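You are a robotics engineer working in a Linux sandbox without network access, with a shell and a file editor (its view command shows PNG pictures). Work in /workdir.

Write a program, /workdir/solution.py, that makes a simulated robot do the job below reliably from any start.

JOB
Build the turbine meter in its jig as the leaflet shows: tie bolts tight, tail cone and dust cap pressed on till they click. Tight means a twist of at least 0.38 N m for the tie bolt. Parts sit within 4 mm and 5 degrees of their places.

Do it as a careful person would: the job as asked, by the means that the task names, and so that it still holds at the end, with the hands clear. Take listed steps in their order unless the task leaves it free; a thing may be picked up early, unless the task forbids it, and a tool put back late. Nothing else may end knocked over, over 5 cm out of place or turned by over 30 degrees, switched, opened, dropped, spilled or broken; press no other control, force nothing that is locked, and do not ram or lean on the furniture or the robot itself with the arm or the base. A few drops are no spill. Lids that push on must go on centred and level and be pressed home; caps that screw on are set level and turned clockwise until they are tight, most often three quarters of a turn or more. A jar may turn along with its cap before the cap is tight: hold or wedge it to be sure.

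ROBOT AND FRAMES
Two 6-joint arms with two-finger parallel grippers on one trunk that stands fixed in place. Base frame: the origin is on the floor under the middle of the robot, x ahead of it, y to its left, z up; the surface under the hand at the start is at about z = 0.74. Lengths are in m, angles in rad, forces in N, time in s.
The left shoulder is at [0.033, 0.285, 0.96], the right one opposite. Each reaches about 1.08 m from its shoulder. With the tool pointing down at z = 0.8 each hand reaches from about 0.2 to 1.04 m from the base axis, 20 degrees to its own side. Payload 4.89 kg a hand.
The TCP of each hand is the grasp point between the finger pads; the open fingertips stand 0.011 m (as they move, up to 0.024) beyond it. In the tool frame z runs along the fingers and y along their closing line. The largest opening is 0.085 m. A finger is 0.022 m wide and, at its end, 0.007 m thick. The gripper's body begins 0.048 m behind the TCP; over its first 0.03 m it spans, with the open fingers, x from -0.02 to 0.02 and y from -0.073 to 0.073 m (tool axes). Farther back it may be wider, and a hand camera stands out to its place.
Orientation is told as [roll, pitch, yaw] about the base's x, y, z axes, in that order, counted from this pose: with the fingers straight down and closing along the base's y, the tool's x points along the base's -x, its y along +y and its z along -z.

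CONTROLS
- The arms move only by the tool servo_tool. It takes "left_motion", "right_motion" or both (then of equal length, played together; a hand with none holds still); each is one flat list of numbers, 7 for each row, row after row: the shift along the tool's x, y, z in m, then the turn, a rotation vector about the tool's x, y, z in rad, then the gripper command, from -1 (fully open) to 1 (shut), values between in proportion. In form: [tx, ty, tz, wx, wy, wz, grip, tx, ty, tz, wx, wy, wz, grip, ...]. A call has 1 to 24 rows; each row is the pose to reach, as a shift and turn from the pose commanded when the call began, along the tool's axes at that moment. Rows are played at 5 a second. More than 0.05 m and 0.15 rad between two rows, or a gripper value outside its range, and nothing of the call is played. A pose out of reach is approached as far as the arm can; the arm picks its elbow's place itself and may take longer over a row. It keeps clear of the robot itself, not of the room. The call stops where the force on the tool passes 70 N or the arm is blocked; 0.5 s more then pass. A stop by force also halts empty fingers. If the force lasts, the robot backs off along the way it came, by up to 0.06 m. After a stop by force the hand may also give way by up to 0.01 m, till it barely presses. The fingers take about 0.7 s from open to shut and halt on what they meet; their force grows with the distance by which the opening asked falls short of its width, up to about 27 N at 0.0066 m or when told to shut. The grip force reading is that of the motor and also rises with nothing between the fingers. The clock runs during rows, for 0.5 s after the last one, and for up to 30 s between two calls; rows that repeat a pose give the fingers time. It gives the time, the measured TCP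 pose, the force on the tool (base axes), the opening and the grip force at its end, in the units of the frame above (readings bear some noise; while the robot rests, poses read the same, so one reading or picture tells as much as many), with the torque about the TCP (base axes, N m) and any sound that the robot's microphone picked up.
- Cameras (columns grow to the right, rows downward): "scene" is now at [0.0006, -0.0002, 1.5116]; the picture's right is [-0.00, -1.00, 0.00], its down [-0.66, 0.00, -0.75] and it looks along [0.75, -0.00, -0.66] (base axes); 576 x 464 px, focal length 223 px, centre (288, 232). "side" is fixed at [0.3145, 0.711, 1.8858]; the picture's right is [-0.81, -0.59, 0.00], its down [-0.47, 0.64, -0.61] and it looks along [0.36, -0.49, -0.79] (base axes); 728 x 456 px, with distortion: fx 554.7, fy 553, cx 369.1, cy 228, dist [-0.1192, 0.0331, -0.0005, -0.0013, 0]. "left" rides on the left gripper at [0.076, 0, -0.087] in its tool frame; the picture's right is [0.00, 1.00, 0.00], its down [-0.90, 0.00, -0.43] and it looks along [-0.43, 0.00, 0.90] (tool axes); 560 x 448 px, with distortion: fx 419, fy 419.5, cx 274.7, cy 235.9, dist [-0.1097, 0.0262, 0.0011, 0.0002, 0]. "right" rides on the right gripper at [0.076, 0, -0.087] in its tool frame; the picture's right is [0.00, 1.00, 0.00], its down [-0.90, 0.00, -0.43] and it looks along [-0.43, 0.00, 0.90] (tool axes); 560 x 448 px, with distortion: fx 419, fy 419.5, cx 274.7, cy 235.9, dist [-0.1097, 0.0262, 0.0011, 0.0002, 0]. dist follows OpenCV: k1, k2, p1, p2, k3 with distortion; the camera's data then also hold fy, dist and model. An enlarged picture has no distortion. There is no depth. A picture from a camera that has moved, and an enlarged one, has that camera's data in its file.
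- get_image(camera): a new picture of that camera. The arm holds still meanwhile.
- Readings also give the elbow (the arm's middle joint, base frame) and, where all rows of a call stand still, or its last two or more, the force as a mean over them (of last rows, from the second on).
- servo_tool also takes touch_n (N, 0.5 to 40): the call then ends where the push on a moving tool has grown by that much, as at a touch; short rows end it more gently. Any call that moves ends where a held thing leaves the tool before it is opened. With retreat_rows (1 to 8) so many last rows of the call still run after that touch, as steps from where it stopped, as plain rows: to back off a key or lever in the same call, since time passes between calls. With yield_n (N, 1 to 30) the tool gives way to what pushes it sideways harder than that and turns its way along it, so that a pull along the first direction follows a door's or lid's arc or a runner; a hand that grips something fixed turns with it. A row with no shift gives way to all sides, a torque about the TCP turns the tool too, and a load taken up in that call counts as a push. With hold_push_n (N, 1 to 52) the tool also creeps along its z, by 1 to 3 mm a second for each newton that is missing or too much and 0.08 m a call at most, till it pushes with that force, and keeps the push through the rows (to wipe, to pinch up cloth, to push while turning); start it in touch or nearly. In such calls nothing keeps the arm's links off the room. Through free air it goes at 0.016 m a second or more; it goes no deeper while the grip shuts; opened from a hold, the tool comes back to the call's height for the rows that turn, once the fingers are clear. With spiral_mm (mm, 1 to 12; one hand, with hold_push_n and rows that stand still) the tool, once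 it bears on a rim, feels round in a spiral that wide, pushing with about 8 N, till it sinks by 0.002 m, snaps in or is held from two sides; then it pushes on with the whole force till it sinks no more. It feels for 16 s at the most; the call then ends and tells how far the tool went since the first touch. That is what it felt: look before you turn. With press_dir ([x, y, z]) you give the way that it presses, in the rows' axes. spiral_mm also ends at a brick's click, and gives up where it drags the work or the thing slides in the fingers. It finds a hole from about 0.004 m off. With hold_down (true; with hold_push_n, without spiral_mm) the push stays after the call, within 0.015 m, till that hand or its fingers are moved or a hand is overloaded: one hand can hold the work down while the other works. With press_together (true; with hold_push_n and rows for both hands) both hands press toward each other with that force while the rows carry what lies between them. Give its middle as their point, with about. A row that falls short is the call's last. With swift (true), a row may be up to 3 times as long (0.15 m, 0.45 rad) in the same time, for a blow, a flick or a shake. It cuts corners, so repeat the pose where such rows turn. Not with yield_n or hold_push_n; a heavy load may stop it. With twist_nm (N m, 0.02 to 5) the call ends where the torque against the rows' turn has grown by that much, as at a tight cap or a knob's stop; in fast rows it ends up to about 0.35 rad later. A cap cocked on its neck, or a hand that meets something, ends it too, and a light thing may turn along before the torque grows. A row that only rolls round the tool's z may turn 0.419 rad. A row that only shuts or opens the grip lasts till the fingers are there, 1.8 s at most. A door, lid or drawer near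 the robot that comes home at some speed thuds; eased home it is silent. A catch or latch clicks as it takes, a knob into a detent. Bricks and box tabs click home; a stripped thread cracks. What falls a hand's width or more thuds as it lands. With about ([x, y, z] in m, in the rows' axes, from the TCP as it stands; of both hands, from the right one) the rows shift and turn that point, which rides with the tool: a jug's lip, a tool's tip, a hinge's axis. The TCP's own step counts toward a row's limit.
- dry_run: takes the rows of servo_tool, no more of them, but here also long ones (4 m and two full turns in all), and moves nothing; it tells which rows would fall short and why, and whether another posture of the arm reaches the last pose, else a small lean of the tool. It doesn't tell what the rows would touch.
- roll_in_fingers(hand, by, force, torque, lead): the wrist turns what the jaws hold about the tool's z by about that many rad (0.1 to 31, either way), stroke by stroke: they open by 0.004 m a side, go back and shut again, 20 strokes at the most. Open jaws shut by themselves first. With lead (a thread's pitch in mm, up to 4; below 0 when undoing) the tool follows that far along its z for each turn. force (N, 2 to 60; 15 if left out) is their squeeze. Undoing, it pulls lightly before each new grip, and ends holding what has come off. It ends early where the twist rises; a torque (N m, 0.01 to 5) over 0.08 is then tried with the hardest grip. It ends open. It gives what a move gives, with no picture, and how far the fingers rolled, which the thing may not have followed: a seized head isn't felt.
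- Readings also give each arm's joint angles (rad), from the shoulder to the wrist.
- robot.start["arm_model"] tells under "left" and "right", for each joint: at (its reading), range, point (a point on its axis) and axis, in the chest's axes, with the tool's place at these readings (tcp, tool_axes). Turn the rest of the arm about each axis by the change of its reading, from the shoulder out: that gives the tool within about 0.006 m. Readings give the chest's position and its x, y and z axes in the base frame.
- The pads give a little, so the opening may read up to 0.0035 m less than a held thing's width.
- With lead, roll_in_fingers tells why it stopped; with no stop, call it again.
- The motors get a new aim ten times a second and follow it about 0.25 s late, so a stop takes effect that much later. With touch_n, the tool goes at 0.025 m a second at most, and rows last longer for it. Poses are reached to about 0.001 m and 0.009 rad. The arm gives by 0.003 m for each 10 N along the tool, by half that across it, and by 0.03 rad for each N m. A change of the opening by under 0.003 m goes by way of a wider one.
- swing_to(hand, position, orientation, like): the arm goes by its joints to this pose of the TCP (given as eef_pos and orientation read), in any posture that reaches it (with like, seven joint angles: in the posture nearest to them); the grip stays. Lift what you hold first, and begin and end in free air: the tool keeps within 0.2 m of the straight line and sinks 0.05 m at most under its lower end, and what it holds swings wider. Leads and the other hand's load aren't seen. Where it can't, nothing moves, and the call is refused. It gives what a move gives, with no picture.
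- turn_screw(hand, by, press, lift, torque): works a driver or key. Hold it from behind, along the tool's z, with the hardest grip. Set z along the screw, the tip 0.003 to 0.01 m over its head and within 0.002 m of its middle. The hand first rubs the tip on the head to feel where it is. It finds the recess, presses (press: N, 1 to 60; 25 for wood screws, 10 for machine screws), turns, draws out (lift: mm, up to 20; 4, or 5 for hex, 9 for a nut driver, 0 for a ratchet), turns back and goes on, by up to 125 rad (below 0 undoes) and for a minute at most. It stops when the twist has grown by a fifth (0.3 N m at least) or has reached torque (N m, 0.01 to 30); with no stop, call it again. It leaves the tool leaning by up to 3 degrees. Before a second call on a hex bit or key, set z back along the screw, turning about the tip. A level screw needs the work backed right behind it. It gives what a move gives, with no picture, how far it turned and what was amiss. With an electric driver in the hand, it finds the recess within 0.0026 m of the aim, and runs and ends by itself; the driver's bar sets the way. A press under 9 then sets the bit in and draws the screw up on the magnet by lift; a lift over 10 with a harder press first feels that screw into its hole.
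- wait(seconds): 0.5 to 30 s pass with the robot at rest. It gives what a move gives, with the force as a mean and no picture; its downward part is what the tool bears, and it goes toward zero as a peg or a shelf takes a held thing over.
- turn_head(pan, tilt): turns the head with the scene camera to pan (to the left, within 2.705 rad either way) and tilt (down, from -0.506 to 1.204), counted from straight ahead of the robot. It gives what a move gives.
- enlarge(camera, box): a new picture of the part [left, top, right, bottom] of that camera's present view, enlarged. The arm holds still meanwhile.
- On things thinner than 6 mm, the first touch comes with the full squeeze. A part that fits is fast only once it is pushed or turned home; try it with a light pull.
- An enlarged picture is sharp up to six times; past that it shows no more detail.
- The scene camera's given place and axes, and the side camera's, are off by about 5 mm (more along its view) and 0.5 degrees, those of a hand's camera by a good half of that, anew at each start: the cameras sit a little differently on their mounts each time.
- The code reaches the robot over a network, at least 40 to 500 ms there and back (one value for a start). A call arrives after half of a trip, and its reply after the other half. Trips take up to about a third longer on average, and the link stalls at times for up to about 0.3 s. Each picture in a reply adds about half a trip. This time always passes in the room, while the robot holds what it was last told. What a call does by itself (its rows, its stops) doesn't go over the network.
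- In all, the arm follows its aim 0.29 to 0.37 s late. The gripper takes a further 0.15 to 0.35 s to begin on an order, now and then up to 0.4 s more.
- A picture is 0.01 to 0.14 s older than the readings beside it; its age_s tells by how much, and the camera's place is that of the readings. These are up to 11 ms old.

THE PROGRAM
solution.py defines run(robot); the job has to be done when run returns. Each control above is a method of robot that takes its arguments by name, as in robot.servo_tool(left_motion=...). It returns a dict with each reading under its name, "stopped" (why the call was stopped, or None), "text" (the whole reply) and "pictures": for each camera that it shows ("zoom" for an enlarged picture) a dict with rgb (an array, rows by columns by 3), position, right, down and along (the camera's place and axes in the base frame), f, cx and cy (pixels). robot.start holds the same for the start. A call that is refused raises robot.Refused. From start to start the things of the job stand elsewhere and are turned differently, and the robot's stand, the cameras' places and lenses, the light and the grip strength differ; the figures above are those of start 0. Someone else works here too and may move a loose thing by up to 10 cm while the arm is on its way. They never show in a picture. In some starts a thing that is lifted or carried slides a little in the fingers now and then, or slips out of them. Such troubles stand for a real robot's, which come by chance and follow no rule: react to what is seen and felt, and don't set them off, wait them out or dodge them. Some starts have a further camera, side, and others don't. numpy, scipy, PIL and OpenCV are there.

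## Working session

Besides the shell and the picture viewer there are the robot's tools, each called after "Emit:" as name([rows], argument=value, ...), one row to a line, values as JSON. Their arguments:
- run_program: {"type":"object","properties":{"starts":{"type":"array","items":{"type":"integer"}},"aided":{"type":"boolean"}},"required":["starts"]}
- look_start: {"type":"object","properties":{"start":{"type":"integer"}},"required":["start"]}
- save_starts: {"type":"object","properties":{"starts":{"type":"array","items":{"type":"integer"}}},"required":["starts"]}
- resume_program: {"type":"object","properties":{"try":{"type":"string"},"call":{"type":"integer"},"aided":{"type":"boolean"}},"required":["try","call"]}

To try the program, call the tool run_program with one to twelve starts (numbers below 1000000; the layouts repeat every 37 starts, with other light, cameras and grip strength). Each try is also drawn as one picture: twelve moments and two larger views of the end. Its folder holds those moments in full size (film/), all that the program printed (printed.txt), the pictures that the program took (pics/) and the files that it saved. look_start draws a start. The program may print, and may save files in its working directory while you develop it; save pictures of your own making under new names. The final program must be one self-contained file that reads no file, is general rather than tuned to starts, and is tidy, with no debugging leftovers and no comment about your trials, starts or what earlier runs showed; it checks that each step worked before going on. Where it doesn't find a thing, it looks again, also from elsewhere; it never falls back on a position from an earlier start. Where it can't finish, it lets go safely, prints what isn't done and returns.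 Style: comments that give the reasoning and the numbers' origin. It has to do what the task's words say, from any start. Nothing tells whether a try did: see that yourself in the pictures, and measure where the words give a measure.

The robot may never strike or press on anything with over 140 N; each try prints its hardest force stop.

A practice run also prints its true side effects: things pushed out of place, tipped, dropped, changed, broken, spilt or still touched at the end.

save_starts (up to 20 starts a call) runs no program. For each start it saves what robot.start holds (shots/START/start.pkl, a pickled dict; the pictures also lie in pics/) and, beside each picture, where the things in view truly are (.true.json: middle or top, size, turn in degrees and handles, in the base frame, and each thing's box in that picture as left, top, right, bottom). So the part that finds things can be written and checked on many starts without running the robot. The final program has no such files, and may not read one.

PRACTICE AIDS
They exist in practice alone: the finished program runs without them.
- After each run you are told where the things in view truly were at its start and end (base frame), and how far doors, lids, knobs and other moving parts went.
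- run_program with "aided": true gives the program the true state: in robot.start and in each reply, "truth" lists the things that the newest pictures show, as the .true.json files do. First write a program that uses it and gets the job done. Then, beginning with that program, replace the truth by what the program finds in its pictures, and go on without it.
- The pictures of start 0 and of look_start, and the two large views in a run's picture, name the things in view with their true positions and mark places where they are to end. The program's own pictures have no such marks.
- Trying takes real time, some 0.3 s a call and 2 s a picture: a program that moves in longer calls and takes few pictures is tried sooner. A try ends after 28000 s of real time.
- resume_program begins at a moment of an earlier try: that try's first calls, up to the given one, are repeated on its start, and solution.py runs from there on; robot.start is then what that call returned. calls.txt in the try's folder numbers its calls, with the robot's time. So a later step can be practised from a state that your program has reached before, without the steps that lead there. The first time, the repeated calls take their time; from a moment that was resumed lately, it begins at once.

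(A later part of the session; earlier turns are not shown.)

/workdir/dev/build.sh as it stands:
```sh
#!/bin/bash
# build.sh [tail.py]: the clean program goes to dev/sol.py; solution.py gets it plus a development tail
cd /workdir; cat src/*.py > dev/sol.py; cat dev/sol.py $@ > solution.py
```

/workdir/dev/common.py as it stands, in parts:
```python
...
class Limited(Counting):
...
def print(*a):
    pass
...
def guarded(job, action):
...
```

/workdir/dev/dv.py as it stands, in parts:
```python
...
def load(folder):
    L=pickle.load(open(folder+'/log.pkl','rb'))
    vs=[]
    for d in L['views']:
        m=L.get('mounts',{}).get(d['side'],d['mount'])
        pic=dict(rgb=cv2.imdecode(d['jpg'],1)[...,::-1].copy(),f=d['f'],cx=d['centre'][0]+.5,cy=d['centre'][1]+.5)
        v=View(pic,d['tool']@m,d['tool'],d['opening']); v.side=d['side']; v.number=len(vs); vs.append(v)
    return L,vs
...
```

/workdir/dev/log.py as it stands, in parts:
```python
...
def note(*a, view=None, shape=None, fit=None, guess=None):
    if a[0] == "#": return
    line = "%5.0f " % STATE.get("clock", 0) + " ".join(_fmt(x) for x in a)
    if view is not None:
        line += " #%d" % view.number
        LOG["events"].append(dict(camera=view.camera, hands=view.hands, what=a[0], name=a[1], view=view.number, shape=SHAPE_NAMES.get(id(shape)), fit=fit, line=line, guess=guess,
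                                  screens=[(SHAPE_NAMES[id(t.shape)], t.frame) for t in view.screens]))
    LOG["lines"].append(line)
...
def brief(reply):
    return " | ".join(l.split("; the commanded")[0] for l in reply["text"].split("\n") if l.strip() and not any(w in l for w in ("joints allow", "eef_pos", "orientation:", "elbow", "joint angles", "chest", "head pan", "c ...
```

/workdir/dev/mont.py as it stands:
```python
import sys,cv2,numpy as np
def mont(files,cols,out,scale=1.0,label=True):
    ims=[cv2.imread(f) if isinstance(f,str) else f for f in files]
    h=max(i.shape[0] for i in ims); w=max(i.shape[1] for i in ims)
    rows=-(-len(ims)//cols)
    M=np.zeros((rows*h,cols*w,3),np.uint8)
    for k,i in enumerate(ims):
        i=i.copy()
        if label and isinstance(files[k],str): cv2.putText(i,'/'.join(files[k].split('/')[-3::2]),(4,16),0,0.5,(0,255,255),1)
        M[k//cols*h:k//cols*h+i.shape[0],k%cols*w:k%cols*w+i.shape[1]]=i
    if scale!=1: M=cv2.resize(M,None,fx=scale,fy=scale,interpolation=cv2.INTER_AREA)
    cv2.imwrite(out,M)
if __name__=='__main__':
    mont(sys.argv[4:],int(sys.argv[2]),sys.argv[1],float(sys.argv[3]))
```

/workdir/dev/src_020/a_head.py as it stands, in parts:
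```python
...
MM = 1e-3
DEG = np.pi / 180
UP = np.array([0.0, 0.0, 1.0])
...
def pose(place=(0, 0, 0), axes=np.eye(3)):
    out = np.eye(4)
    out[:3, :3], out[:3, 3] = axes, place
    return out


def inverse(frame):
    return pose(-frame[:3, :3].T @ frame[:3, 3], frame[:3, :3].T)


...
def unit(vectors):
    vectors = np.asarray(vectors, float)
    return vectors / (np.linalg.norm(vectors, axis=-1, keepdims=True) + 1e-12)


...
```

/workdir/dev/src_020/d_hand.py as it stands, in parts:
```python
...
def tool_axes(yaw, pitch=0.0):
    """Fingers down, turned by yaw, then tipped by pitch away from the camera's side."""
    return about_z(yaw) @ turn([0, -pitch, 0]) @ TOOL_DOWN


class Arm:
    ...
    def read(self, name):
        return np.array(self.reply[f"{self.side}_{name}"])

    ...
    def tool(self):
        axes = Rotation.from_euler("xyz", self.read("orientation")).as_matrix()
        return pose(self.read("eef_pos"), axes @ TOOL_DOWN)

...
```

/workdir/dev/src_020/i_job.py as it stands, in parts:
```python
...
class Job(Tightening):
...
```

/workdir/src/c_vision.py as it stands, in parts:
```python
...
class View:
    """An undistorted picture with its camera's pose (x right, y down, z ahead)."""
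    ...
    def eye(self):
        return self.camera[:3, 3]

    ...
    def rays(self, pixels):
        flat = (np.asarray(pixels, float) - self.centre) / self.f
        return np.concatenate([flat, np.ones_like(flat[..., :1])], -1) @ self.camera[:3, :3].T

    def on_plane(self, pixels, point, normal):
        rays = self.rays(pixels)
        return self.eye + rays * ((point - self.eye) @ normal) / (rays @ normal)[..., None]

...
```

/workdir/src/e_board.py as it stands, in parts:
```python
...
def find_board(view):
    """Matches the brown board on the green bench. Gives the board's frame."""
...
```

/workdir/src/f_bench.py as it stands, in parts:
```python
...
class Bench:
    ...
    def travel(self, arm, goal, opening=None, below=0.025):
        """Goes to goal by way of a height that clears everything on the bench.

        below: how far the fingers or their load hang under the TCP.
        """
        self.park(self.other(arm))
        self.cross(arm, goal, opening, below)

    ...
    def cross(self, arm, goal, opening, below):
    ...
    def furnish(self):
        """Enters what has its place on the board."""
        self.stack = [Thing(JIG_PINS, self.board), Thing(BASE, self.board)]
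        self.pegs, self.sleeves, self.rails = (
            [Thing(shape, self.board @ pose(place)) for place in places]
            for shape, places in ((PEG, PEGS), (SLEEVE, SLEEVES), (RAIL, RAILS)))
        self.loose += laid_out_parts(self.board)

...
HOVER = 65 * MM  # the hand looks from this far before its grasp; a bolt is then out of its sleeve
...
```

```bash
cd /workdir; for f in runs/01[5678]_*/notes.txt runs/020*/notes.txt; do a=$(grep calibrated $f | tail -1| sed 's/.*(//'); grep -A6 "STEP put the hex" $f | grep -E "plan|TROUBLE" | cut -c1-130 | sed "s|^|${f:5:11} $a |"; done; grep -h -o "hardest press[^|]*" runs/*/notes.txt | sort | uniq -c;  grep -l "hardest press" runs/*/notes.txt; tail -32 runs/020_start38/calls.txt | cut -c1-250 | head -14
```

```text
017_start11 784.8 -144.9 747.5 l0.0 y0)  2616 plan hex key right 20.80 [0.07 -0.06] (817.0 -422.0 829.0 l60.0 y-15) (894.1 -481.7 779.0 l30.0 y-90)
017_start11 784.8 -144.9 747.5 l0.0 y0)  2622 plan hex key right 20.80 [0.07 0.11] (817.1 -424.7 829.1 l60.0 y-2) (894.1 -481.7 779.0 l30.0 y-90)
017_start11 784.8 -144.9 747.5 l0.0 y0)  2626 plan hex key right 20.80 [0.07 -0.06] (817.8 -420.6 829.8 l60.0 y-15) (894.1 -481.7 779.0 l30.0 y-90)
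018_start12 785.0 5.0 748.0 l0.0 y-0)  2474 plan hex key right 20.80 [0.08 -0.18] (817.6 -269.6 829.4 l60.0 y-14) (893.8 -332.0 779.5 l30.0 y-90)
018_start16 785.1 -45.0 747.8 l0.0 y0)  2073 plan hex key right 20.80 [0.07 0.03] (816.5 -325.7 829.2 l60.0 y-0) (894.6 -381.7 779.3 l30.0 y-90)
018_start16 785.1 -45.0 747.8 l0.0 y0)  2078 plan hex key right 20.80 [0.07 -0.02] (816.8 -323.8 829.9 l60.0 y-5) (894.6 -381.7 779.3 l30.0 y-90)
018_start18 784.9 -45.0 747.9 l0.0 y0)  2450 plan hex key right 20.80 [0.07 0.05] (816.4 -326.4 829.4 l60.0 y1) (894.2 -381.8 779.4 l30.0 y-90)
018_start20 835.0 -145.0 748.2 l0.0 y-0)  2774 plan hex key right 20.80 [0.08 -0.06] (866.7 -421.7 829.6 l60.0 y-14) (944.0 -482.0 779.6 l30.0 y-90)
018_start21 834.9 5.0 747.7 l0.0 y-0)  2739 plan hex key right 20.80 [0.09 -0.01] (866.4 -275.9 829.1 l60.0 y-0) (943.9 -331.9 779.1 l30.0 y-90)
018_start22 784.9 -145.1 747.9 l0.0 y-0)  2370 plan hex key right 20.80 [0.07 -0.07] (817.3 -421.1 829.3 l60.0 y-16) (893.0 -482.3 779.4 l30.0 y-90)
020_start13 785.0 -94.8 747.9 l0.0 y0)  2076 plan hex key right 20.80 [0.07 0.08] (816.6 -376.0 829.4 l60.0 y-1) (894.9 -431.5 779.4 l30.0 y-90)
020_start17 835.0 -145.1 748.0 l0.0 y-0)  2544 plan hex key right 20.80 [0.08 -0.06] (867.1 -421.8 829.5 l60.0 y-15) (943.6 -482.2 779.5 l30.0 y-90)
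020_start19 785.0 -44.9 748.2 l0.0 y-0)  2564 plan hex key right 20.80 [0.11 1.78] (830.9 -343.2 829.6 l60.0 y75) (893.3 -382.1 779.7 l30.0 y-90)
020_start19 785.0 -44.9 748.2 l0.0 y-0)  2572 plan hex key right 20.80 [0.12 -1.12] (833.3 -343.3 829.8 l60.0 y-96) (893.3 -382.1 779.7 l30.0 y90)
020_start19 785.0 -44.9 748.2 l0.0 y-0)  2583 TROUBLE the right arm was stopped on its way: stopped in row 10 (right hand): the arm was blocked
020_start19 785.0 -44.9 748.2 l0.0 y-0)  2583 plan hex key right 20.80 [0.12 -1.12] (833.3 -343.3 829.8 l60.0 y-96) (893.3 -382.1 779.7 l30.0 y90)
020_start38 835.2 5.1 748.3 l0.0 y-0)  3069 plan hex key right 20.80 [0.08 -1.07] (886.1 -293.6 829.8 l60.0 y-90) (943.9 -332.0 779.8 l30.0 y90)
020_start38 835.2 5.1 748.3 l0.0 y-0)  3077 TROUBLE the right arm was stopped on its way: stopped in row 24 (right hand): the arm was blocked
020_start38 835.2 5.1 748.3 l0.0 y-0)  3077 plan hex key right 20.80 [0.08 -1.07] (886.1 -293.6 829.8 l60.0 y-90) (943.9 -332.0 779.8 l30.0 y90)
020_start40 594.3 -516.0 748.5 l0.0 y-45)  2250 plan hex key right 20.80 [0.04 1.98] (413.8 -753.8 829.9 l60.0 y15) (432.4 -831.0 779.9 l30.0 y-135)
020_start40 594.3 -516.0 748.5 l0.0 y-45)  2257 plan hex key right 20.80 [0.04 -0.99] (414.5 -756.1 829.9 l60.0 y-158) (432.4 -831.0 779.9 l30.0 y45)
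020_start40 594.3 -516.0 748.5 l0.0 y-45)  2269 plan hex key right 20.80 [0.04 2.00] (414.2 -754.5 829.9 l60.0 y16) (432.4 -831.0 779.9 l30.0 y-135)
020_start45 835.0 5.1 748.1 l0.0 y0)  2474 plan hex key right 20.80 [0.09 -0.00] (866.8 -276.1 829.6 l60.0 y1) (944.4 -331.7 779.6 l30.0 y-90)
020_start59 785.0 -145.2 748.7 l0.0 y0)  3505 plan hex key right 20.80 [0.07 0.13] (816.4 -425.1 830.1 l60.0 y-0) (894.5 -482.0 780.1 l30.0 y-90)
      1 hardest press of base, trunk or arm so far: 46 N 
      5 hardest press of base, trunk or arm so far: 61 N 
runs/020_start23/notes.txt
runs/020_start38/notes.txt
1222 3048.8 s servo_tool
1223 3050.1 s servo_tool
1224 3050.4 s enlarge
1225 3052.6 s servo_tool
1226 3054.1 s servo_tool
1227 3055.5 s servo_tool
1228 3056.8 s servo_tool
1229 3060.3 s servo_tool
1230 3064.2 s servo_tool
1231 3065.6 s servo_tool
1232 3067.5 s servo_tool
1233 3069.4 s servo_tool
1234 3069.7 s enlarge
1235 3077.2 s servo_tool
```

```bash
cd /workdir; grep -B3 -A3 "was blocked" runs/020_start23/notes.txt | cut -c1-190; cat > dev/t9.py <<'E'

def run(robot):
    robot = Limited(robot); robot.limit = 3900
    job = Job(robot)
    def action():
        job.board = find_board(View(robot.start["pictures"]["scene"]))
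        job.workers = job.arms
        job.furnish()
        arm = job.arms[1]
        note("model", str(robot.start["arm_model"]))
        job.travel(arm, job.board @ pose((0, 0, 0.215), tool_axes(15 * DEG)), 0.05)
        for yaw, pitch in ((-90, -60), (75, 60), (-96, -60)):
            goal = job.board @ pose((0.051, -0.2986, 0.0815), tool_axes(yaw * DEG, pitch * DEG)) @ pose((0, 0, -HOVER))
            try:
                job.travel(arm, goal, 0.0208)
            except Trouble as e:
                note("TROUBLE", e, arm.reply["text"])
            note("at", arm.tool, goal, arm.read("joint angles"), arm.read("elbow") / MM, brief(arm.reply))
            robot.get_image(camera="scene")
            robot.wait(seconds=3)
    guarded(job, action)
E
dev/build.sh dev/log.py dev/common.py dev/t9.py
```

```text
  563 down [0.88 -0.42 0.11] None
  564 grip 15.20 [-1.00 0.40 0.20] 23.30
  575 hold bearing 0.98 [-0.80 -0.38 1.06] [0.03 1.81 1.17] #65
  577 aim [2.49 -3.04 27.87] stopped in row 3 (left hand): the arm was blocked (forearm on something outside); the commanded pose is now the measured one
  581 push 6 [2.07 -4.10 20.58] [-0.70 -0.30 0.30] the left forearm leant on something, up to 67 N | hardest press of base, trunk or arm so far: 61 N | stops so far: 2 | stopped in row 17 (l
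  583 hold bearing 0.99 [-0.02 0.01 0.05] [-0.00 0.06 -0.10] #66
  588 aim [-0.19 -2.26 3.14] stopped in row 3 (left hand): the force on the tool changed by as much as was asked; the commanded pose now lies on the row's line, as far along as the tool got
  589 push 6 [-0.68 -2.03 5.16] [0.50 -0.30 1.00] the left forearm leant on something, up to 11 N | hardest press of base, trunk or arm so far: 61 N | stops so far: 2 | stopped in row 3 (lef
```

Emit:
run_program(starts=[38])

```text
start 38: the program ran to its end; ended at 44 s after 13 calls; force stops 3, the hardest at 90 N; side effects: tm bolt2 is still touched; picture: runs/021_start38/film.png
truly, at the start (base frame, m): green gasket middle [0.755, 0.205, 0.759], turned -90.0 degrees; green gasket middle [0.755, 0.123, 0.759], turned -90.0 degrees; green gasket middle [0.837, 0.205, 0.759], turned -90.0 degrees; green gasket middle [0.837, 0.123, 0.759], turned -90.0 degrees; inlet spool middle [0.759, 0.338, 0.768], turned -109.0 degrees; flow straightener middle [0.903, -0.178, 0.763], turned -177.0 degrees; shaft carrier middle [0.846, 0.409, 0.772], turned 84.0 degrees; ball bearing middle [0.767, -0.047, 0.752], turned 65.0 degrees; ball bearing middle [0.966, -0.029, 0.752], turned -56.0 degrees; rotor middle [0.763, 0.026, 0.755], turned 3.0 degrees; clear housing middle [0.752, -0.171, 0.778], turned -102.0 degrees; pick-up collar middle [0.821, -0.303, 0.755], turned 152.0 degrees; outlet flange middle [0.956, 0.152, 0.766], turned -111.0 degrees; tail cone middle [0.812, -0.214, 0.757], turned 135.0 degrees; tie bolt middle [0.885, -0.23, 0.817], turned -90.0 degrees; tie bolt middle [0.885, -0.275, 0.817], turned -90.0 degrees
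truly, at the end (base frame, m): green gasket middle [0.755, 0.205, 0.759], turned -90.0 degrees; green gasket middle [0.755, 0.123, 0.759], turned -90.0 degrees; green gasket middle [0.837, 0.205, 0.759], turned -90.0 degrees; green gasket middle [0.837, 0.123, 0.759], turned -90.0 degrees; inlet spool middle [0.759, 0.338, 0.768], turned -109.0 degrees; flow straightener middle [0.903, -0.178, 0.763], turned -177.0 degrees; shaft carrier middle [0.846, 0.409, 0.772], turned 84.0 degrees; ball bearing middle [0.767, -0.047, 0.752], turned 65.0 degrees; ball bearing middle [0.966, -0.029, 0.752], turned -56.0 degrees; rotor middle [0.763, 0.026, 0.755], turned 3.0 degrees; clear housing middle [0.752, -0.171, 0.778], turned -102.0 degrees; pick-up collar middle [0.821, -0.303, 0.755], turned 152.0 degrees; outlet flange middle [0.956, 0.152, 0.766], turned -111.0 degrees; tail cone middle [0.812, -0.214, 0.757], turned 135.0 degrees; tie bolt middle [0.885, -0.23, 0.817], turned -90.0 degrees; tie bolt middle [0.885, -0.275, 0.817], turned -90.0 degrees
done 40
```

```bash
cd /workdir; cut -c1-1500 runs/021_start38/notes.txt; ls runs/021_start38/film runs/020_start38
```

```text
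    0 model {'left': {'at': [0.16982, 0.00611, 0.0, 1.69157, 1.69768, 1.5708, 0.16982], 'range': [[-2.96706, 2.96706], [-1.65806, 1.95477], [0.0, 0.0], [0.03491, 2.86234], [-1.15192, 4.76475], [-2.96706, 2.96706], [-3.05433, 3.05433]], 'point': [[0.06, 0.42, 0.0], [0.0367, 0.284, 0.0], [0.0367, 0.284, 0.0], [0.0614, 0.4127, 0.425], [0.4447, 0.347, 0.3753], [0.4232, 0.2218, 0.3753], [0.5218, 0.2049, 0.2753]], 'axis': [[0.0, 0.0, -1.0], [0.1689, 0.9856, 0.0], [0.0, 0.0, 0.0], [0.1689, 0.9856, 0.0], [-0.1689, -0.9856, 0.0], [0.9856, -0.1689, -0.0001], [0.0001, 0.0001, 1.0]], 'slides': [False, False, False, False, False, False, False], 'tcp': [0.5217, 0.2049, 0.1333], 'tool_axes': [[-1.0, 0.0, 0.0001], [0.0, 1.0, -0.0001], [-0.0001, -0.0001, -1.0]]}, 'right': {'at': [0.23736, 0.07959, 0.0, 1.64515, 1.72473, 1.5708, 0.23736], 'range': [[-2.96706, 2.96706], [-1.65806, 1.95477], [0.0, 0.0], [0.03491, 2.86234], [-1.15192, 4.76475], [-2.96706, 2.96706], [-3.05433, 3.05433]], 'point': [[0.06, -0.42, 0.0], [0.0276, -0.2859, 0.0], [0.0276, -0.2859, 0.0], [0.0912, -0.4053, 0.4237], [0.4677, -0.3142, 0.3636], [0.4378, -0.1908, 0.3636], [0.535, -0.1673, 0.2636]], 'axis': [[0.0, 0.0, 1.0], [-0.2351, 0.972, 0.0], [0.0, 0.0, 0.0], [-0.2351, 0.972, 0.0], [0.2351, -0.972, 0.0], [-0.972, -0.2351, 0.0], [0.0, 0.0, -1.0]], 'slides': [False, False, False, False, False, False, False], 'tcp': [0.535, -0.1673, 0.1215], 'tool_axes': [[-1.0, 0.0001, 0.0], [0.0001, 1.0, 0.0], [0.0, 0.0, -1.0]]}}
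   14 TROUBLE the right arm was stopped on its way: stopped in row 24 (right hand): the force on the tool passed its limit at 90 N (the readings are from after the stop) clock: 13.9 | left_eef_pos: [0.4512, 0.3986, 1.1507] | left_orientation: [0.0, 0.0, 0.0] | left_wrist_force: [-0.1, -0.2, 0.3] | left_moment: [-0.01, 0.01, 0.02] | left_grip_width: 0.0852 | left_grasp_force: 0.1 | left_joint angles: [-0.293, -0.293, 0.0, 1.798, 1.504, 1.571, -0.293] | left_elbow: [-0.0532, 0.3785, 1.3644] | right_eef_pos: [0.908, -0.3363, 0.9065] | right_orientation: [0.007, 1.082, -1.561] | right_wrist_force: [0.0, -0.9, 5.8] | right_moment: [0.09, 0.15, 0.01] | right_grip_width: 0.0222 | right_grasp_force: 0.4 | right_joint angles: [-0.309, 1.1, 0.0, 0.684, 1.262, 0.572, 0.965] | right_elbow: [0.4231, -0.5276, 1.1529] | right joints allow a turn about the tool's z of: [2.094, -4.014] | the right forearm leant on something, up to 10 N | chest position: [-0.0, 0.0, 0.9601] | chest axes: [[1.0, 0.0, 0.0002], [0.0, 1.0, -0.0001], [-0.0002, 0.0001, 1.0]] | head pan, tilt: [0.007, 0.719] | stops so far: 1, the hardest at 90 N | stopped in row 24 (right hand): the force on the tool passed its limit at 90 N (the readings are from after the stop); the commanded pose is now the measured one
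   14 at (908.0 -336.3 906.5 l62.0 y-90) (904.1 -334.4 862.0 l60.0 y-89) [-0.31 1.10 0.00 0.68 1.26 0.57 0.96] [423.10 -527.60 1152.90] the right forearm leant on something, up to 10 N | stops so far: 1, the hardest at 90 N | stopped in row 24 (right hand): the force on the tool passed its limit at 90 N (the readings are from after the stop)
   27 TROUBLE the right arm was stopped on its way: stopped in row 8 (right hand): the force on the tool passed its limit at 87 N (the readings are from after the stop) clock: 27.0 | left_eef_pos: [0.4512, 0.3985, 1.1508] | left_orientation: [0.0, 0.0, 0.0] | left_wrist_force: [0.4, 0.6, -0.2] | left_moment: [-0.02, 0.01, -0.03] | left_grip_width: 0.0852 | left_grasp_force: 0.2 | left_joint angles: [-0.293, -0.293, 0.0, 1.798, 1.504, 1.571, -0.293] | left_elbow: [-0.0532, 0.3785, 1.3644] | right_eef_pos: [0.8921, -0.334, 0.9064] | right_orientation: [-0.028, -1.089, 1.347] | right_wrist_force: [-3.5, 0.8, 3.6] | right_moment: [0.08, 0.13, 0.07] | right_grip_width: 0.0219 | right_grasp_force: 1.9 | right_joint angles: [-0.326, 0.906, 0.0, 1.173, 1.944, 0.485, -1.737] | right_elbow: [0.3779, -0.5193, 1.2228] | right joints allow a turn about the tool's z of: [4.712, -1.222] | the right forearm leant on something, up to 4 N | chest position: [-0.0, 0.0001, 0.9601] | chest axes: [[1.0, 0.0, 0.0001], [0.0, 1.0, -0.0001], [-0.0001, 0.0001, 1.0]] | head pan, tilt: [0.007, 0.719] | stops so far: 2, the hardest at 90 N | stopped in row 8 (right hand): the force on the tool passed its limit at 87 N (the readings are from after the stop); the commanded pose is now the measured one
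   27 at (892.1 -334.0 906.4 l62.4 y76) (889.5 -332.6 862.0 l60.0 y75) [-0.33 0.91 0.00 1.17 1.94 0.48 -1.74] [377.90 -519.30 1222.80] the right forearm leant on something, up to 4 N | stops so far: 2, the hardest at 90 N | stopped in row 8 (right hand): the force on the tool passed its limit at 87 N (the readings are from after the stop)
   40 TROUBLE the right arm was stopped on its way: stopped in row 9 (right hand): the force on the tool passed its limit at 81 N (the readings are from after the stop) clock: 40.1 | left_eef_pos: [0.451, 0.3984, 1.1509] | left_orientation: [0.0, 0.0, 0.0] | left_wrist_force: [-0.3, -0.7, 0.4] | left_moment: [-0.04, 0.0, 0.01] | left_grip_width: 0.0852 | left_grasp_force: 0.1 | left_joint angles: [-0.293, -0.293, 0.0, 1.798, 1.504, 1.571, -0.293] | left_elbow: [-0.0532, 0.3785, 1.3644] | right_eef_pos: [0.901, -0.3358, 0.9037] | right_orientation: [0.012, 1.077, -1.667] | right_wrist_force: [-4.0, -0.2, 3.9] | right_moment: [0.08, 0.12, 0.07] | right_grip_width: 0.0234 | right_grasp_force: 2.6 | right_joint angles: [-0.318, 0.995, 0.0, 0.932, 1.56, 0.532, 1.145] | right_elbow: [0.4014, -0.5241, 1.1916] | right joints allow a turn about the tool's z of: [1.92, -4.189] | the right forearm leant on something, up to 11 N | chest position: [-0.0002, 0.0, 0.9601] | chest axes: [[1.0, -0.0001, 0.0004], [0.0001, 1.0, 0.0], [-0.0004, 0.0, 1.0]] | head pan, tilt: [0.007, 0.719] | stops so far: 3, the hardest at 90 N | stopped in row 9 (right hand): the force on the tool passed its limit at 81 N (the readings are from after the stop); the commanded pose is now the measured one
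   40 at (901.0 -335.8 903.7 l61.7 y-96) (898.2 -334.2 862.0 l60.0 y-96) [-0.32 0.99 0.00 0.93 1.56 0.53 1.15] [401.40 -524.10 1191.60] the right forearm leant on something, up to 11 N | stops so far: 3, the hardest at 90 N | stopped in row 9 (right hand): the force on the tool passed its limit at 81 N (the readings are from after the stop)
runs/020_start38:
calls.txt
film.png
notes.txt
printed.txt
solution.py

runs/021_start38/film:
00_0s.png
01_8s.png
02_8s.png
03_14s.png
04_14s.png
05_24s.png
06_24s.png
07_27s.png
08_37s.png
09_40s.png
10_40s.png
11_44s.png
```

View /workdir/runs/021_start38/film.png

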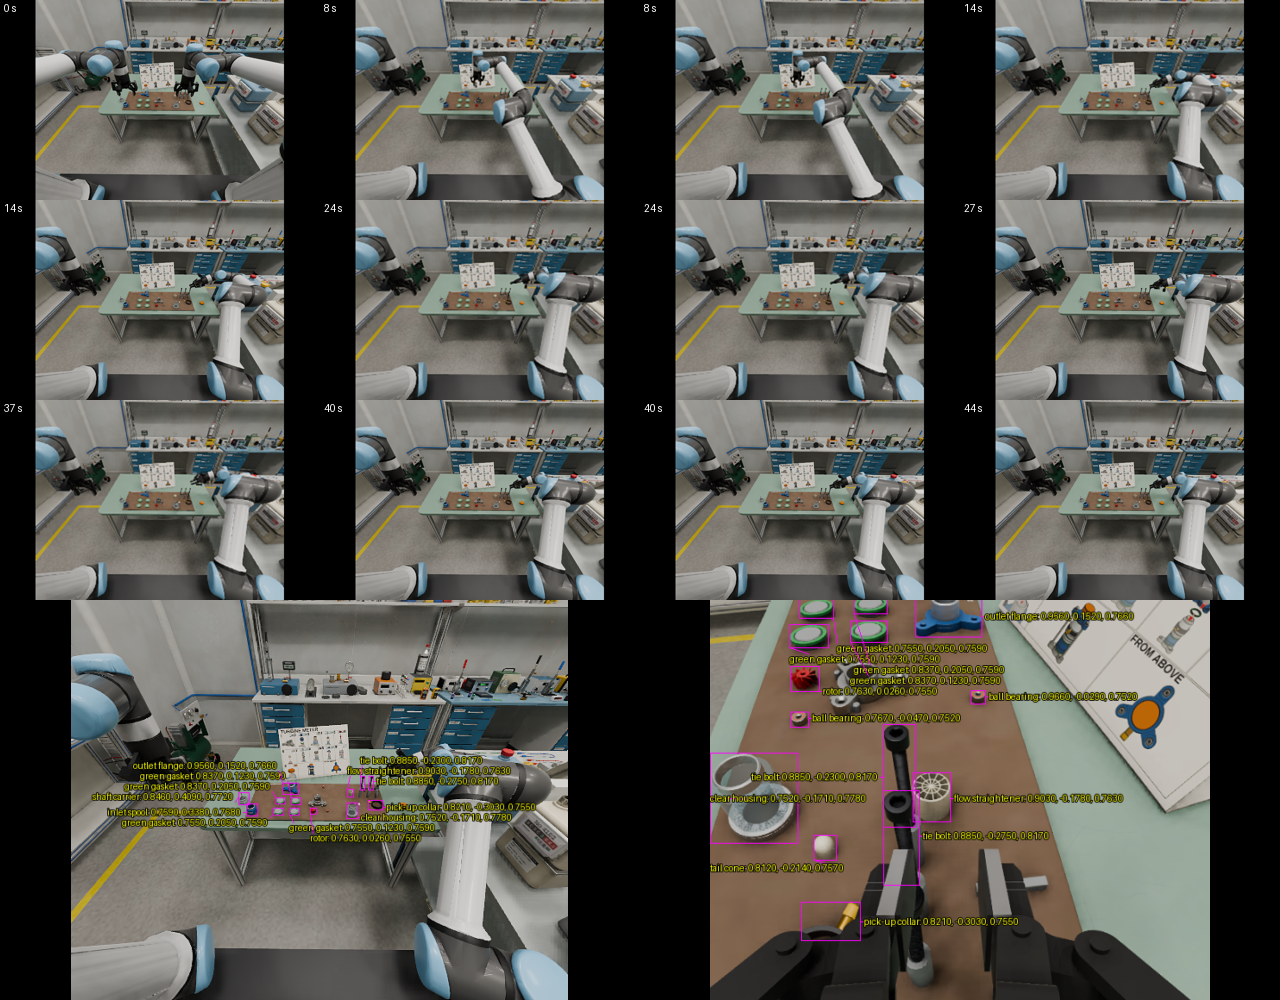

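```bash
cd /workdir/dev; python3 - <<'E'
from dv import *
ims=[]
for s in (1,19,23,0,3,8):
    ims.append(cv2.imread('/workdir/shots/%d/pics/000_scene.png'%s))
mont(ims,3,'/workdir/pics/m.png',1.1)
print(glob.glob('/workdir/shots/*/pics/000_side.png'))
E
```

```text
['/workdir/shots/3/pics/000_side.png', '/workdir/shots/23/pics/000_side.png', '/workdir/shots/8/pics/000_side.png', '/workdir/shots/5/pics/000_side.png', '/workdir/shots/17/pics/000_side.png', '/workdir/shots/21/pics/000_side.png', '/workdir/shots/9/pics/000_side.png', '/workdir/shots/2/pics/000_side.png', '/workdir/shots/11/pics/000_side.png', '/workdir/shots/13/pics/000_side.png', '/workdir/shots/6/pics/000_side.png', '/workdir/shots/14/pics/000_side.png', '/workdir/shots/19/pics/000_side.png', '/workdir/shots/7/pics/000_side.png', '/workdir/shots/0/pics/000_side.png', '/workdir/shots/22/pics/000_side.png', '/workdir/shots/20/pics/000_side.png', '/workdir/shots/10/pics/000_side.png', '/workdir/shots/18/pics/000_side.png', '/workdir/shots/15/pics/000_side.png', '/workdir/shots/12/pics/000_side.png', '/workdir/shots/16/pics/000_side.png', '/workdir/shots/4/pics/000_side.png', '/workdir/shots/1/pics/000_side.png']
```

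View /workdir/pics/m.png

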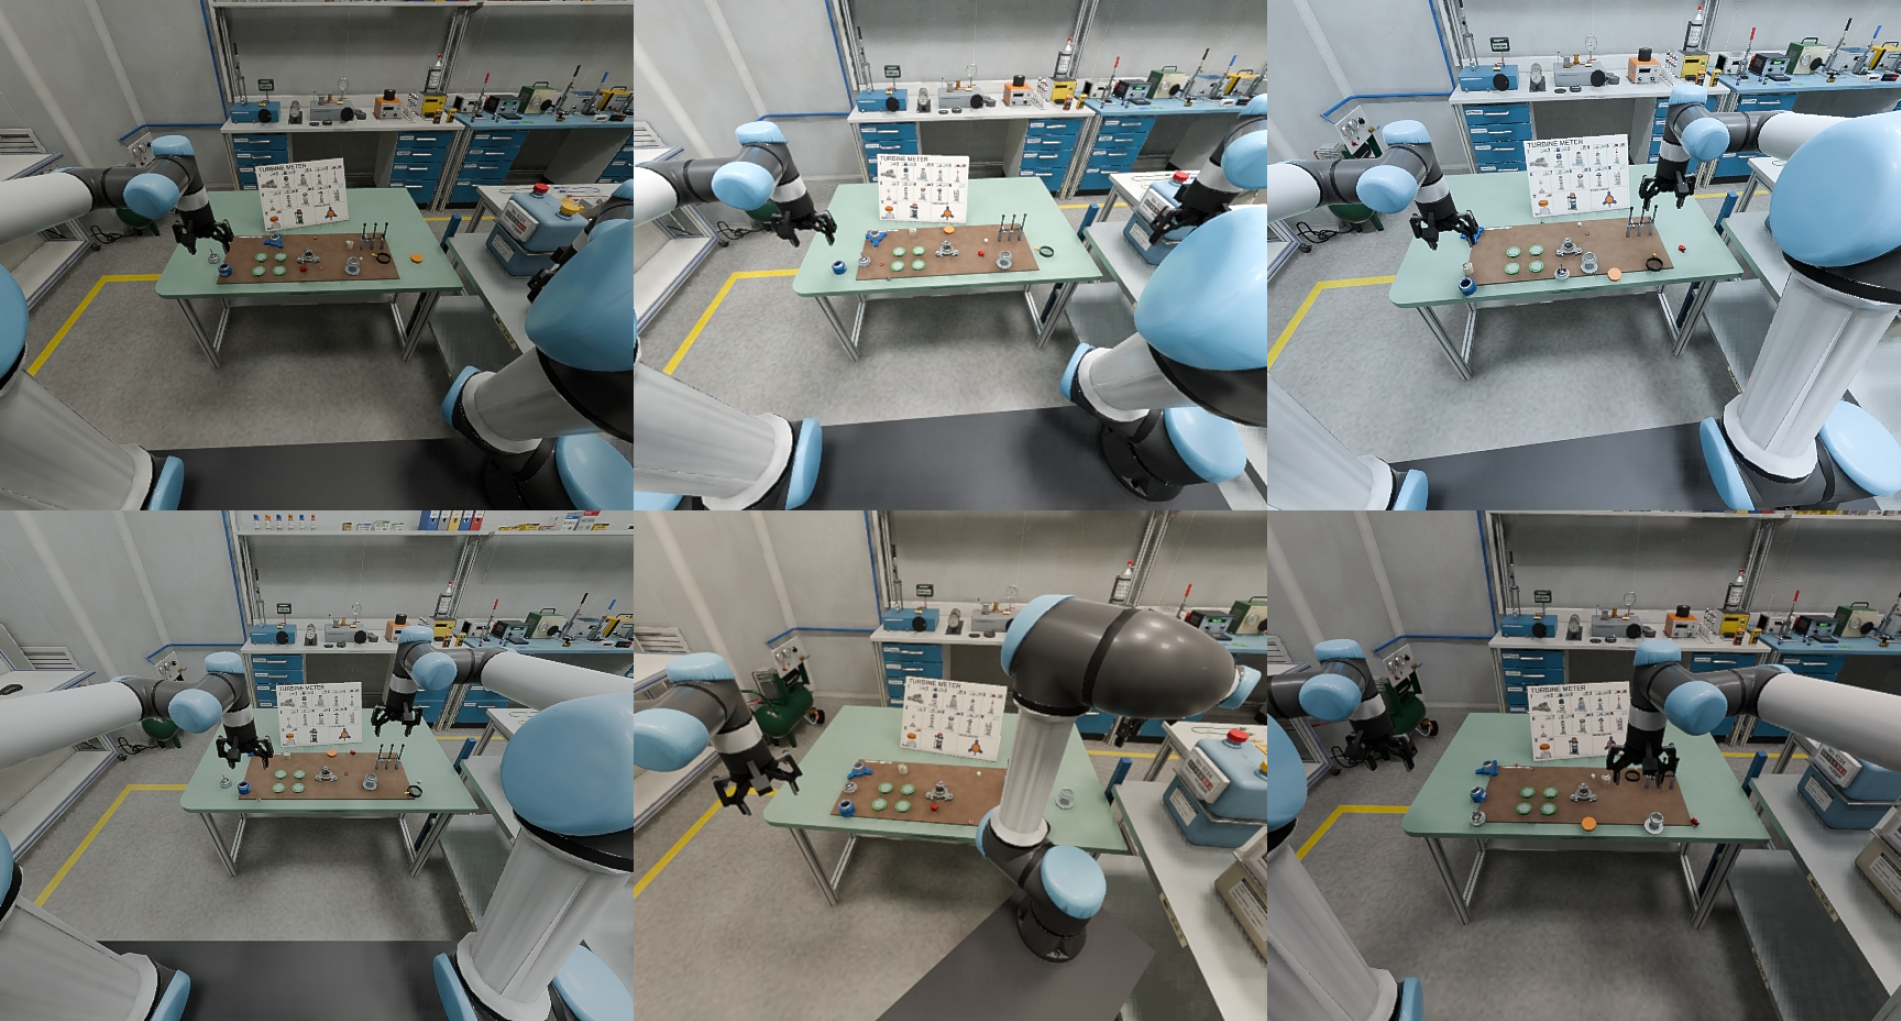

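View /workdir/runs/021_start38/film/03_14s.png

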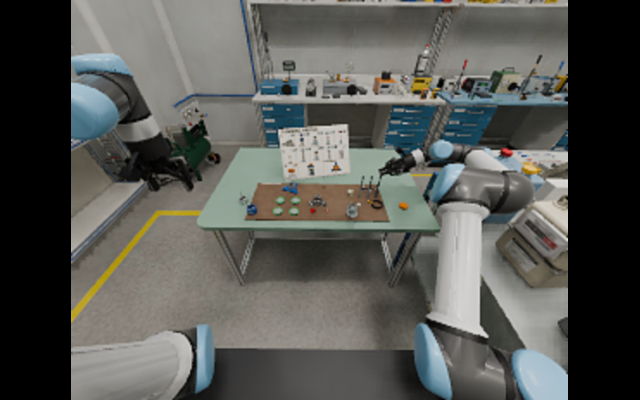

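```bash
cd /workdir/dev; python3 - <<'E'
from dv import *
def cam(s):
    j=json.load(open('/workdir/shots/%d/pics/000_scene.json'%s)); j['rgb']=cv2.imread('/workdir/shots/%d/pics/000_scene.png'%s)[...,::-1].copy()
    v=View(j); B=find_board(v); v.camera=inverse(B)@v.camera; return v
V={s:cam(s) for s in (1,19,3,8)}
off={1:(0,0),19:(633.6,0),3:(633.6,510.4),8:(1267.2,510.4)}
def tri(d):
    A=0;b=0
    for s,p in d.items():
        r=unit(V[s].rays((np.array(p)-off[s])/1.1)); M=np.eye(3)-np.outer(r,r); A=A+M; b=b+M@V[s].eye
    return np.linalg.solve(A,b)*1000
print('red cap',tri({1:(541,187),19:(1180,175),3:(1236,734)}))
print('trolley far-left corner',tri({1:(444,238),3:(1116,783),8:(1760,776)}))
print('bench front right',V[1].on_plane(np.array([463,290])/1.1,np.array([0,0,-.008]),UP)*1000, 'left',V[1].on_plane(np.array([155,292])/1.1,np.array([0,0,-.008]),UP)*1000)
E
cat > t9.py <<'E'

def run(robot):
    robot = Limited(robot); robot.limit = 3900
    job = Job(robot)
    def action():
        job.board = find_board(View(robot.start["pictures"]["scene"]))
        job.workers = job.arms
        job.furnish()
        arm = job.arms[1]
        for x, y, yaw, pitch in ((-0.05, -0.3, -90, -60), (-0.05, -0.3, 75, 60), (0.04, -0.34, -90, -60), (0.04, -0.34, 75, 60), (0.04, -0.45, 75, 60), (0.04, -0.56, 0, 0), (-0.17, -0.56, 0, 0)):
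            goal = job.board @ pose((x, y, 0.0815 if pitch else 0), tool_axes(yaw * DEG, pitch * DEG)) @ pose((0, 0, -HOVER))
            try:
                job.travel(arm, job.board @ pose((0, 0, 0.215), tool_axes(15 * DEG)), 0.05)
                job.travel(arm, goal, 0.0208)
            except Trouble as e:
                note("TROUBLE", e)
            note("at", arm.tool, goal, arm.read("joint angles"), arm.read("elbow") / MM, brief(arm.reply))
    guarded(job, action)
E
cd ..; dev/build.sh dev/log.py dev/common.py dev/t9.py
```

```text
red cap [-102.62 -732.61  371.26]
trolley far-left corner [  16.42 -588.58   88.89]
bench front right [-200.18 -591.75   -8.  ] left [-153.61  587.21   -8.  ]
```

Emit:
run_program(starts=[38])

```text
start 38: the program ran to its end; ended at 73 s after 15 calls; force stops 1, the hardest at 70 N; side effects: none; picture: runs/022_start38/film.png
truly, at the start (base frame, m): green gasket middle [0.755, 0.205, 0.759], turned -90.0 degrees; green gasket middle [0.755, 0.123, 0.759], turned -90.0 degrees; green gasket middle [0.837, 0.205, 0.759], turned -90.0 degrees; green gasket middle [0.837, 0.123, 0.759], turned -90.0 degrees; inlet spool middle [0.759, 0.338, 0.768], turned -109.0 degrees; flow straightener middle [0.903, -0.178, 0.763], turned -177.0 degrees; shaft carrier middle [0.846, 0.409, 0.772], turned 84.0 degrees; ball bearing middle [0.767, -0.047, 0.752], turned 65.0 degrees; ball bearing middle [0.966, -0.029, 0.752], turned -56.0 degrees; rotor middle [0.763, 0.026, 0.755], turned 3.0 degrees; clear housing middle [0.752, -0.171, 0.778], turned -102.0 degrees; pick-up collar middle [0.821, -0.303, 0.755], turned 152.0 degrees; outlet flange middle [0.956, 0.152, 0.766], turned -111.0 degrees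; tail cone middle [0.812, -0.214, 0.757], turned 135.0 degrees; tie bolt middle [0.885, -0.23, 0.817], turned -90.0 degrees; tie bolt middle [0.885, -0.275, 0.817], turned -90.0 degrees
truly, at the end (base frame, m): green gasket middle [0.755, 0.205, 0.759], turned -90.0 degrees; green gasket middle [0.755, 0.123, 0.759], turned -90.0 degrees; green gasket middle [0.837, 0.205, 0.759], turned -90.0 degrees; green gasket middle [0.837, 0.123, 0.759], turned -90.0 degrees; inlet spool middle [0.759, 0.338, 0.768], turned -109.0 degrees; flow straightener middle [0.903, -0.178, 0.763], turned -177.0 degrees; shaft carrier middle [0.846, 0.409, 0.772], turned 84.0 degrees; ball bearing middle [0.767, -0.047, 0.752], turned 65.0 degrees; ball bearing middle [0.966, -0.029, 0.752], turned -56.0 degrees; rotor middle [0.763, 0.026, 0.755], turned 3.0 degrees; clear housing middle [0.752, -0.171, 0.778], turned -102.0 degrees; pick-up collar middle [0.821, -0.303, 0.755], turned 152.0 degrees; outlet flange middle [0.956, 0.152, 0.766], turned -111.0 degrees; tail cone middle [0.812, -0.214, 0.757], turned 135.0 degrees; tie bolt middle [0.885, -0.23, 0.817], turned -90.0 degrees; tie bolt middle [0.885, -0.275, 0.817], turned -90.0 degrees
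done 72
```

```bash
cd /workdir; cut -c1-420 runs/022_start38/notes.txt
```

```text
   14 at (802.1 -337.8 862.1 l59.8 y-89) (803.1 -336.7 862.0 l60.0 y-89) [-0.35 0.86 0.00 1.25 1.57 0.63 0.93] [366.00 -524.90 1237.20] the right forearm leant on something, up to 10 N
   24 at (787.1 -336.0 862.6 l59.9 y75) (788.5 -334.9 862.0 l60.0 y75) [-0.37 0.74 0.00 1.58 2.13 0.54 -1.80] [330.30 -518.50 1273.50] 
   34 TROUBLE the right arm was stopped on its way: stopped in row 24 (right hand): the arm was blocked (forearm on something outside)
   34 at (895.8 -373.5 910.3 l59.4 y-89) (893.5 -375.9 862.0 l60.0 y-89) [-0.35 1.06 0.00 0.72 1.26 0.63 0.93] [410.50 -541.70 1167.60] the right forearm leant on something, up to 70 N | hardest press of base, trunk or arm so far: 67 N | stops so far: 1 | stopped in row 24 (right hand): the arm was blocked (forearm on something outside)
   43 TROUBLE the right arm was stopped on its way: stopped in row 17 (right hand): the arm was blocked (forearm on something outside)
   43 at (878.5 -372.8 928.2 l59.6 y76) (878.9 -374.1 862.0 l60.0 y75) [-0.37 0.85 0.00 1.18 1.85 0.54 -1.81] [357.90 -529.40 1243.50] the right forearm leant on something, up to 75 N | hardest press of base, trunk or arm so far: 72 N | stops so far: 2 | stopped in row 17 (right hand): the arm was blocked (forearm on something outside)
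   52 TROUBLE the right arm was stopped on its way: stopped in row 19 (right hand): the arm was blocked (forearm on something outside)
   52 at (882.5 -482.5 950.1 l59.7 y76) (879.8 -484.1 862.0 l60.0 y75) [-0.50 0.90 0.00 0.96 1.49 0.57 -2.04] [357.60 -572.20 1222.80] the right forearm leant on something, up to 65 N | hardest press of base, trunk or arm so far: 72 N | stops so far: 3 | stopped in row 19 (right hand): the arm was blocked (forearm on something outside)
   62 TROUBLE the right arm was stopped on its way: stopped in row 24 (right hand): the force on the tool passed its limit at 70 N (the readings are from after the stop)
   62 at (894.9 -537.4 837.8 l0.2 y0) (894.9 -539.6 813.0 l0.0 y0) [-0.30 1.00 0.00 0.86 1.85 1.57 -0.30] [403.80 -518.60 1190.00] hardest press of base, trunk or arm so far: 72 N | stops so far: 4, the hardest at 70 N | stopped in row 24 (right hand): the force on the tool passed its limit at 70 N (the readings are from after the stop)
   73 at (686.4 -540.9 814.3 l0.2 y1) (684.9 -541.5 813.0 l0.0 y0) [-0.40 0.57 0.00 1.72 2.29 1.57 -0.41] [275.70 -506.00 1317.40] hardest press of base, trunk or arm so far: 72 N | stops so far: 4, the hardest at 70 N
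```

```bash
cd /workdir/dev; cat > links.py <<'E'
from dv import *
def links(side,tool):
    inward=1 if side=='right' else -1; sh=np.array([0.06,-0.42*inward,0.96])
    w=tool[:3,3]-0.242*tool[:3,2]-sh; d=np.hypot(*w[:2]); h=np.arctan2(w[1],w[0])-inward*np.arcsin(0.134/d)
    ac=np.array([-np.sin(h),np.cos(h),0]); ah=unit(np.cross(tool[:3,2],ac))
    p1=w-0.1*ah; p2=p1-inward*0.134*ac
    L=np.linalg.norm(p2); a=(0.425**2-0.392**2+L*L)/(2*L); up=unit(np.cross(p2,ac)); e=p2*a/L+up*np.sqrt(max(0.425**2-a*a,0))
    return np.array([w,p1,p2,e])+sh
if __name__=='__main__':
    B=np.array([.835,.005,.748])
    for p,y,pi,n in (((802.1,-337.8,862.1),-89,-60,'10N'),((787.1,-336,862.6),75,60,'free'),((895.8,-373.5,910.3),-89,-60,'hit'),((878.5,-372.8,928.2),76,60,'hit'),((882.5,-482.5,950.1),76,60,'hit'),((894.9,-537.4,837.8),0,0,'tool hit'),((686.4,-540.9,814.3),0,0,'free'),
                     ((908,-336.3,906.5),-90,-62,'10N'),((892.1,-334,906.4),76,62.4,'4N'),((901,-335.8,903.7),-96,-61.7,'11N')):
        print(n,((links('right',pose(np.array(p)*MM,tool_axes(y*DEG,pi*DEG)))-B)*1000).round().tolist())
E
python3 links.py; python3 - <<'E'
import sys; sys.path.insert(0,'/workdir/dev')
from dv import *
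ims=[cv2.imread('/workdir/shots/%d/pics/000_side.png'%s) for s in (1,19,23,0,3,8)]
mont(ims,3,'/workdir/pics/m.png',0.9)
E
```

```text
10N [[-29.0, -552.0, 235.0], [-109.0, -523.0, 288.0], [-155.0, -649.0, 288.0], [-471.0, -535.0, 488.0]]
free [[-102.0, -543.0, 236.0], [-194.0, -508.0, 254.0], [-242.0, -633.0, 254.0], [-507.0, -530.0, 525.0]]
hit [[64.0, -588.0, 283.0], [-15.0, -559.0, 336.0], [-61.0, -685.0, 336.0], [-423.0, -553.0, 412.0]]
hit [[-7.0, -581.0, 301.0], [-98.0, -546.0, 323.0], [-147.0, -670.0, 323.0], [-477.0, -542.0, 491.0]]
hit [[-3.0, -691.0, 323.0], [-84.0, -647.0, 363.0], [-148.0, -765.0, 363.0], [-479.0, -585.0, 471.0]]
tool hit [[60.0, -542.0, 332.0], [-36.0, -513.0, 332.0], [-75.0, -641.0, 332.0], [-434.0, -530.0, 443.0]]
free [[-149.0, -546.0, 308.0], [-241.0, -507.0, 308.0], [-293.0, -630.0, 308.0], [-563.0, -515.0, 569.0]]
10N [[73.0, -555.0, 272.0], [-10.0, -529.0, 322.0], [-50.0, -656.0, 322.0], [-415.0, -540.0, 407.0]]
4N [[5.0, -547.0, 271.0], [-88.0, -515.0, 286.0], [-131.0, -642.0, 286.0], [-457.0, -532.0, 473.0]]
11N [[44.0, -553.0, 270.0], [-45.0, -524.0, 307.0], [-87.0, -651.0, 307.0], [-436.0, -536.0, 443.0]]
```

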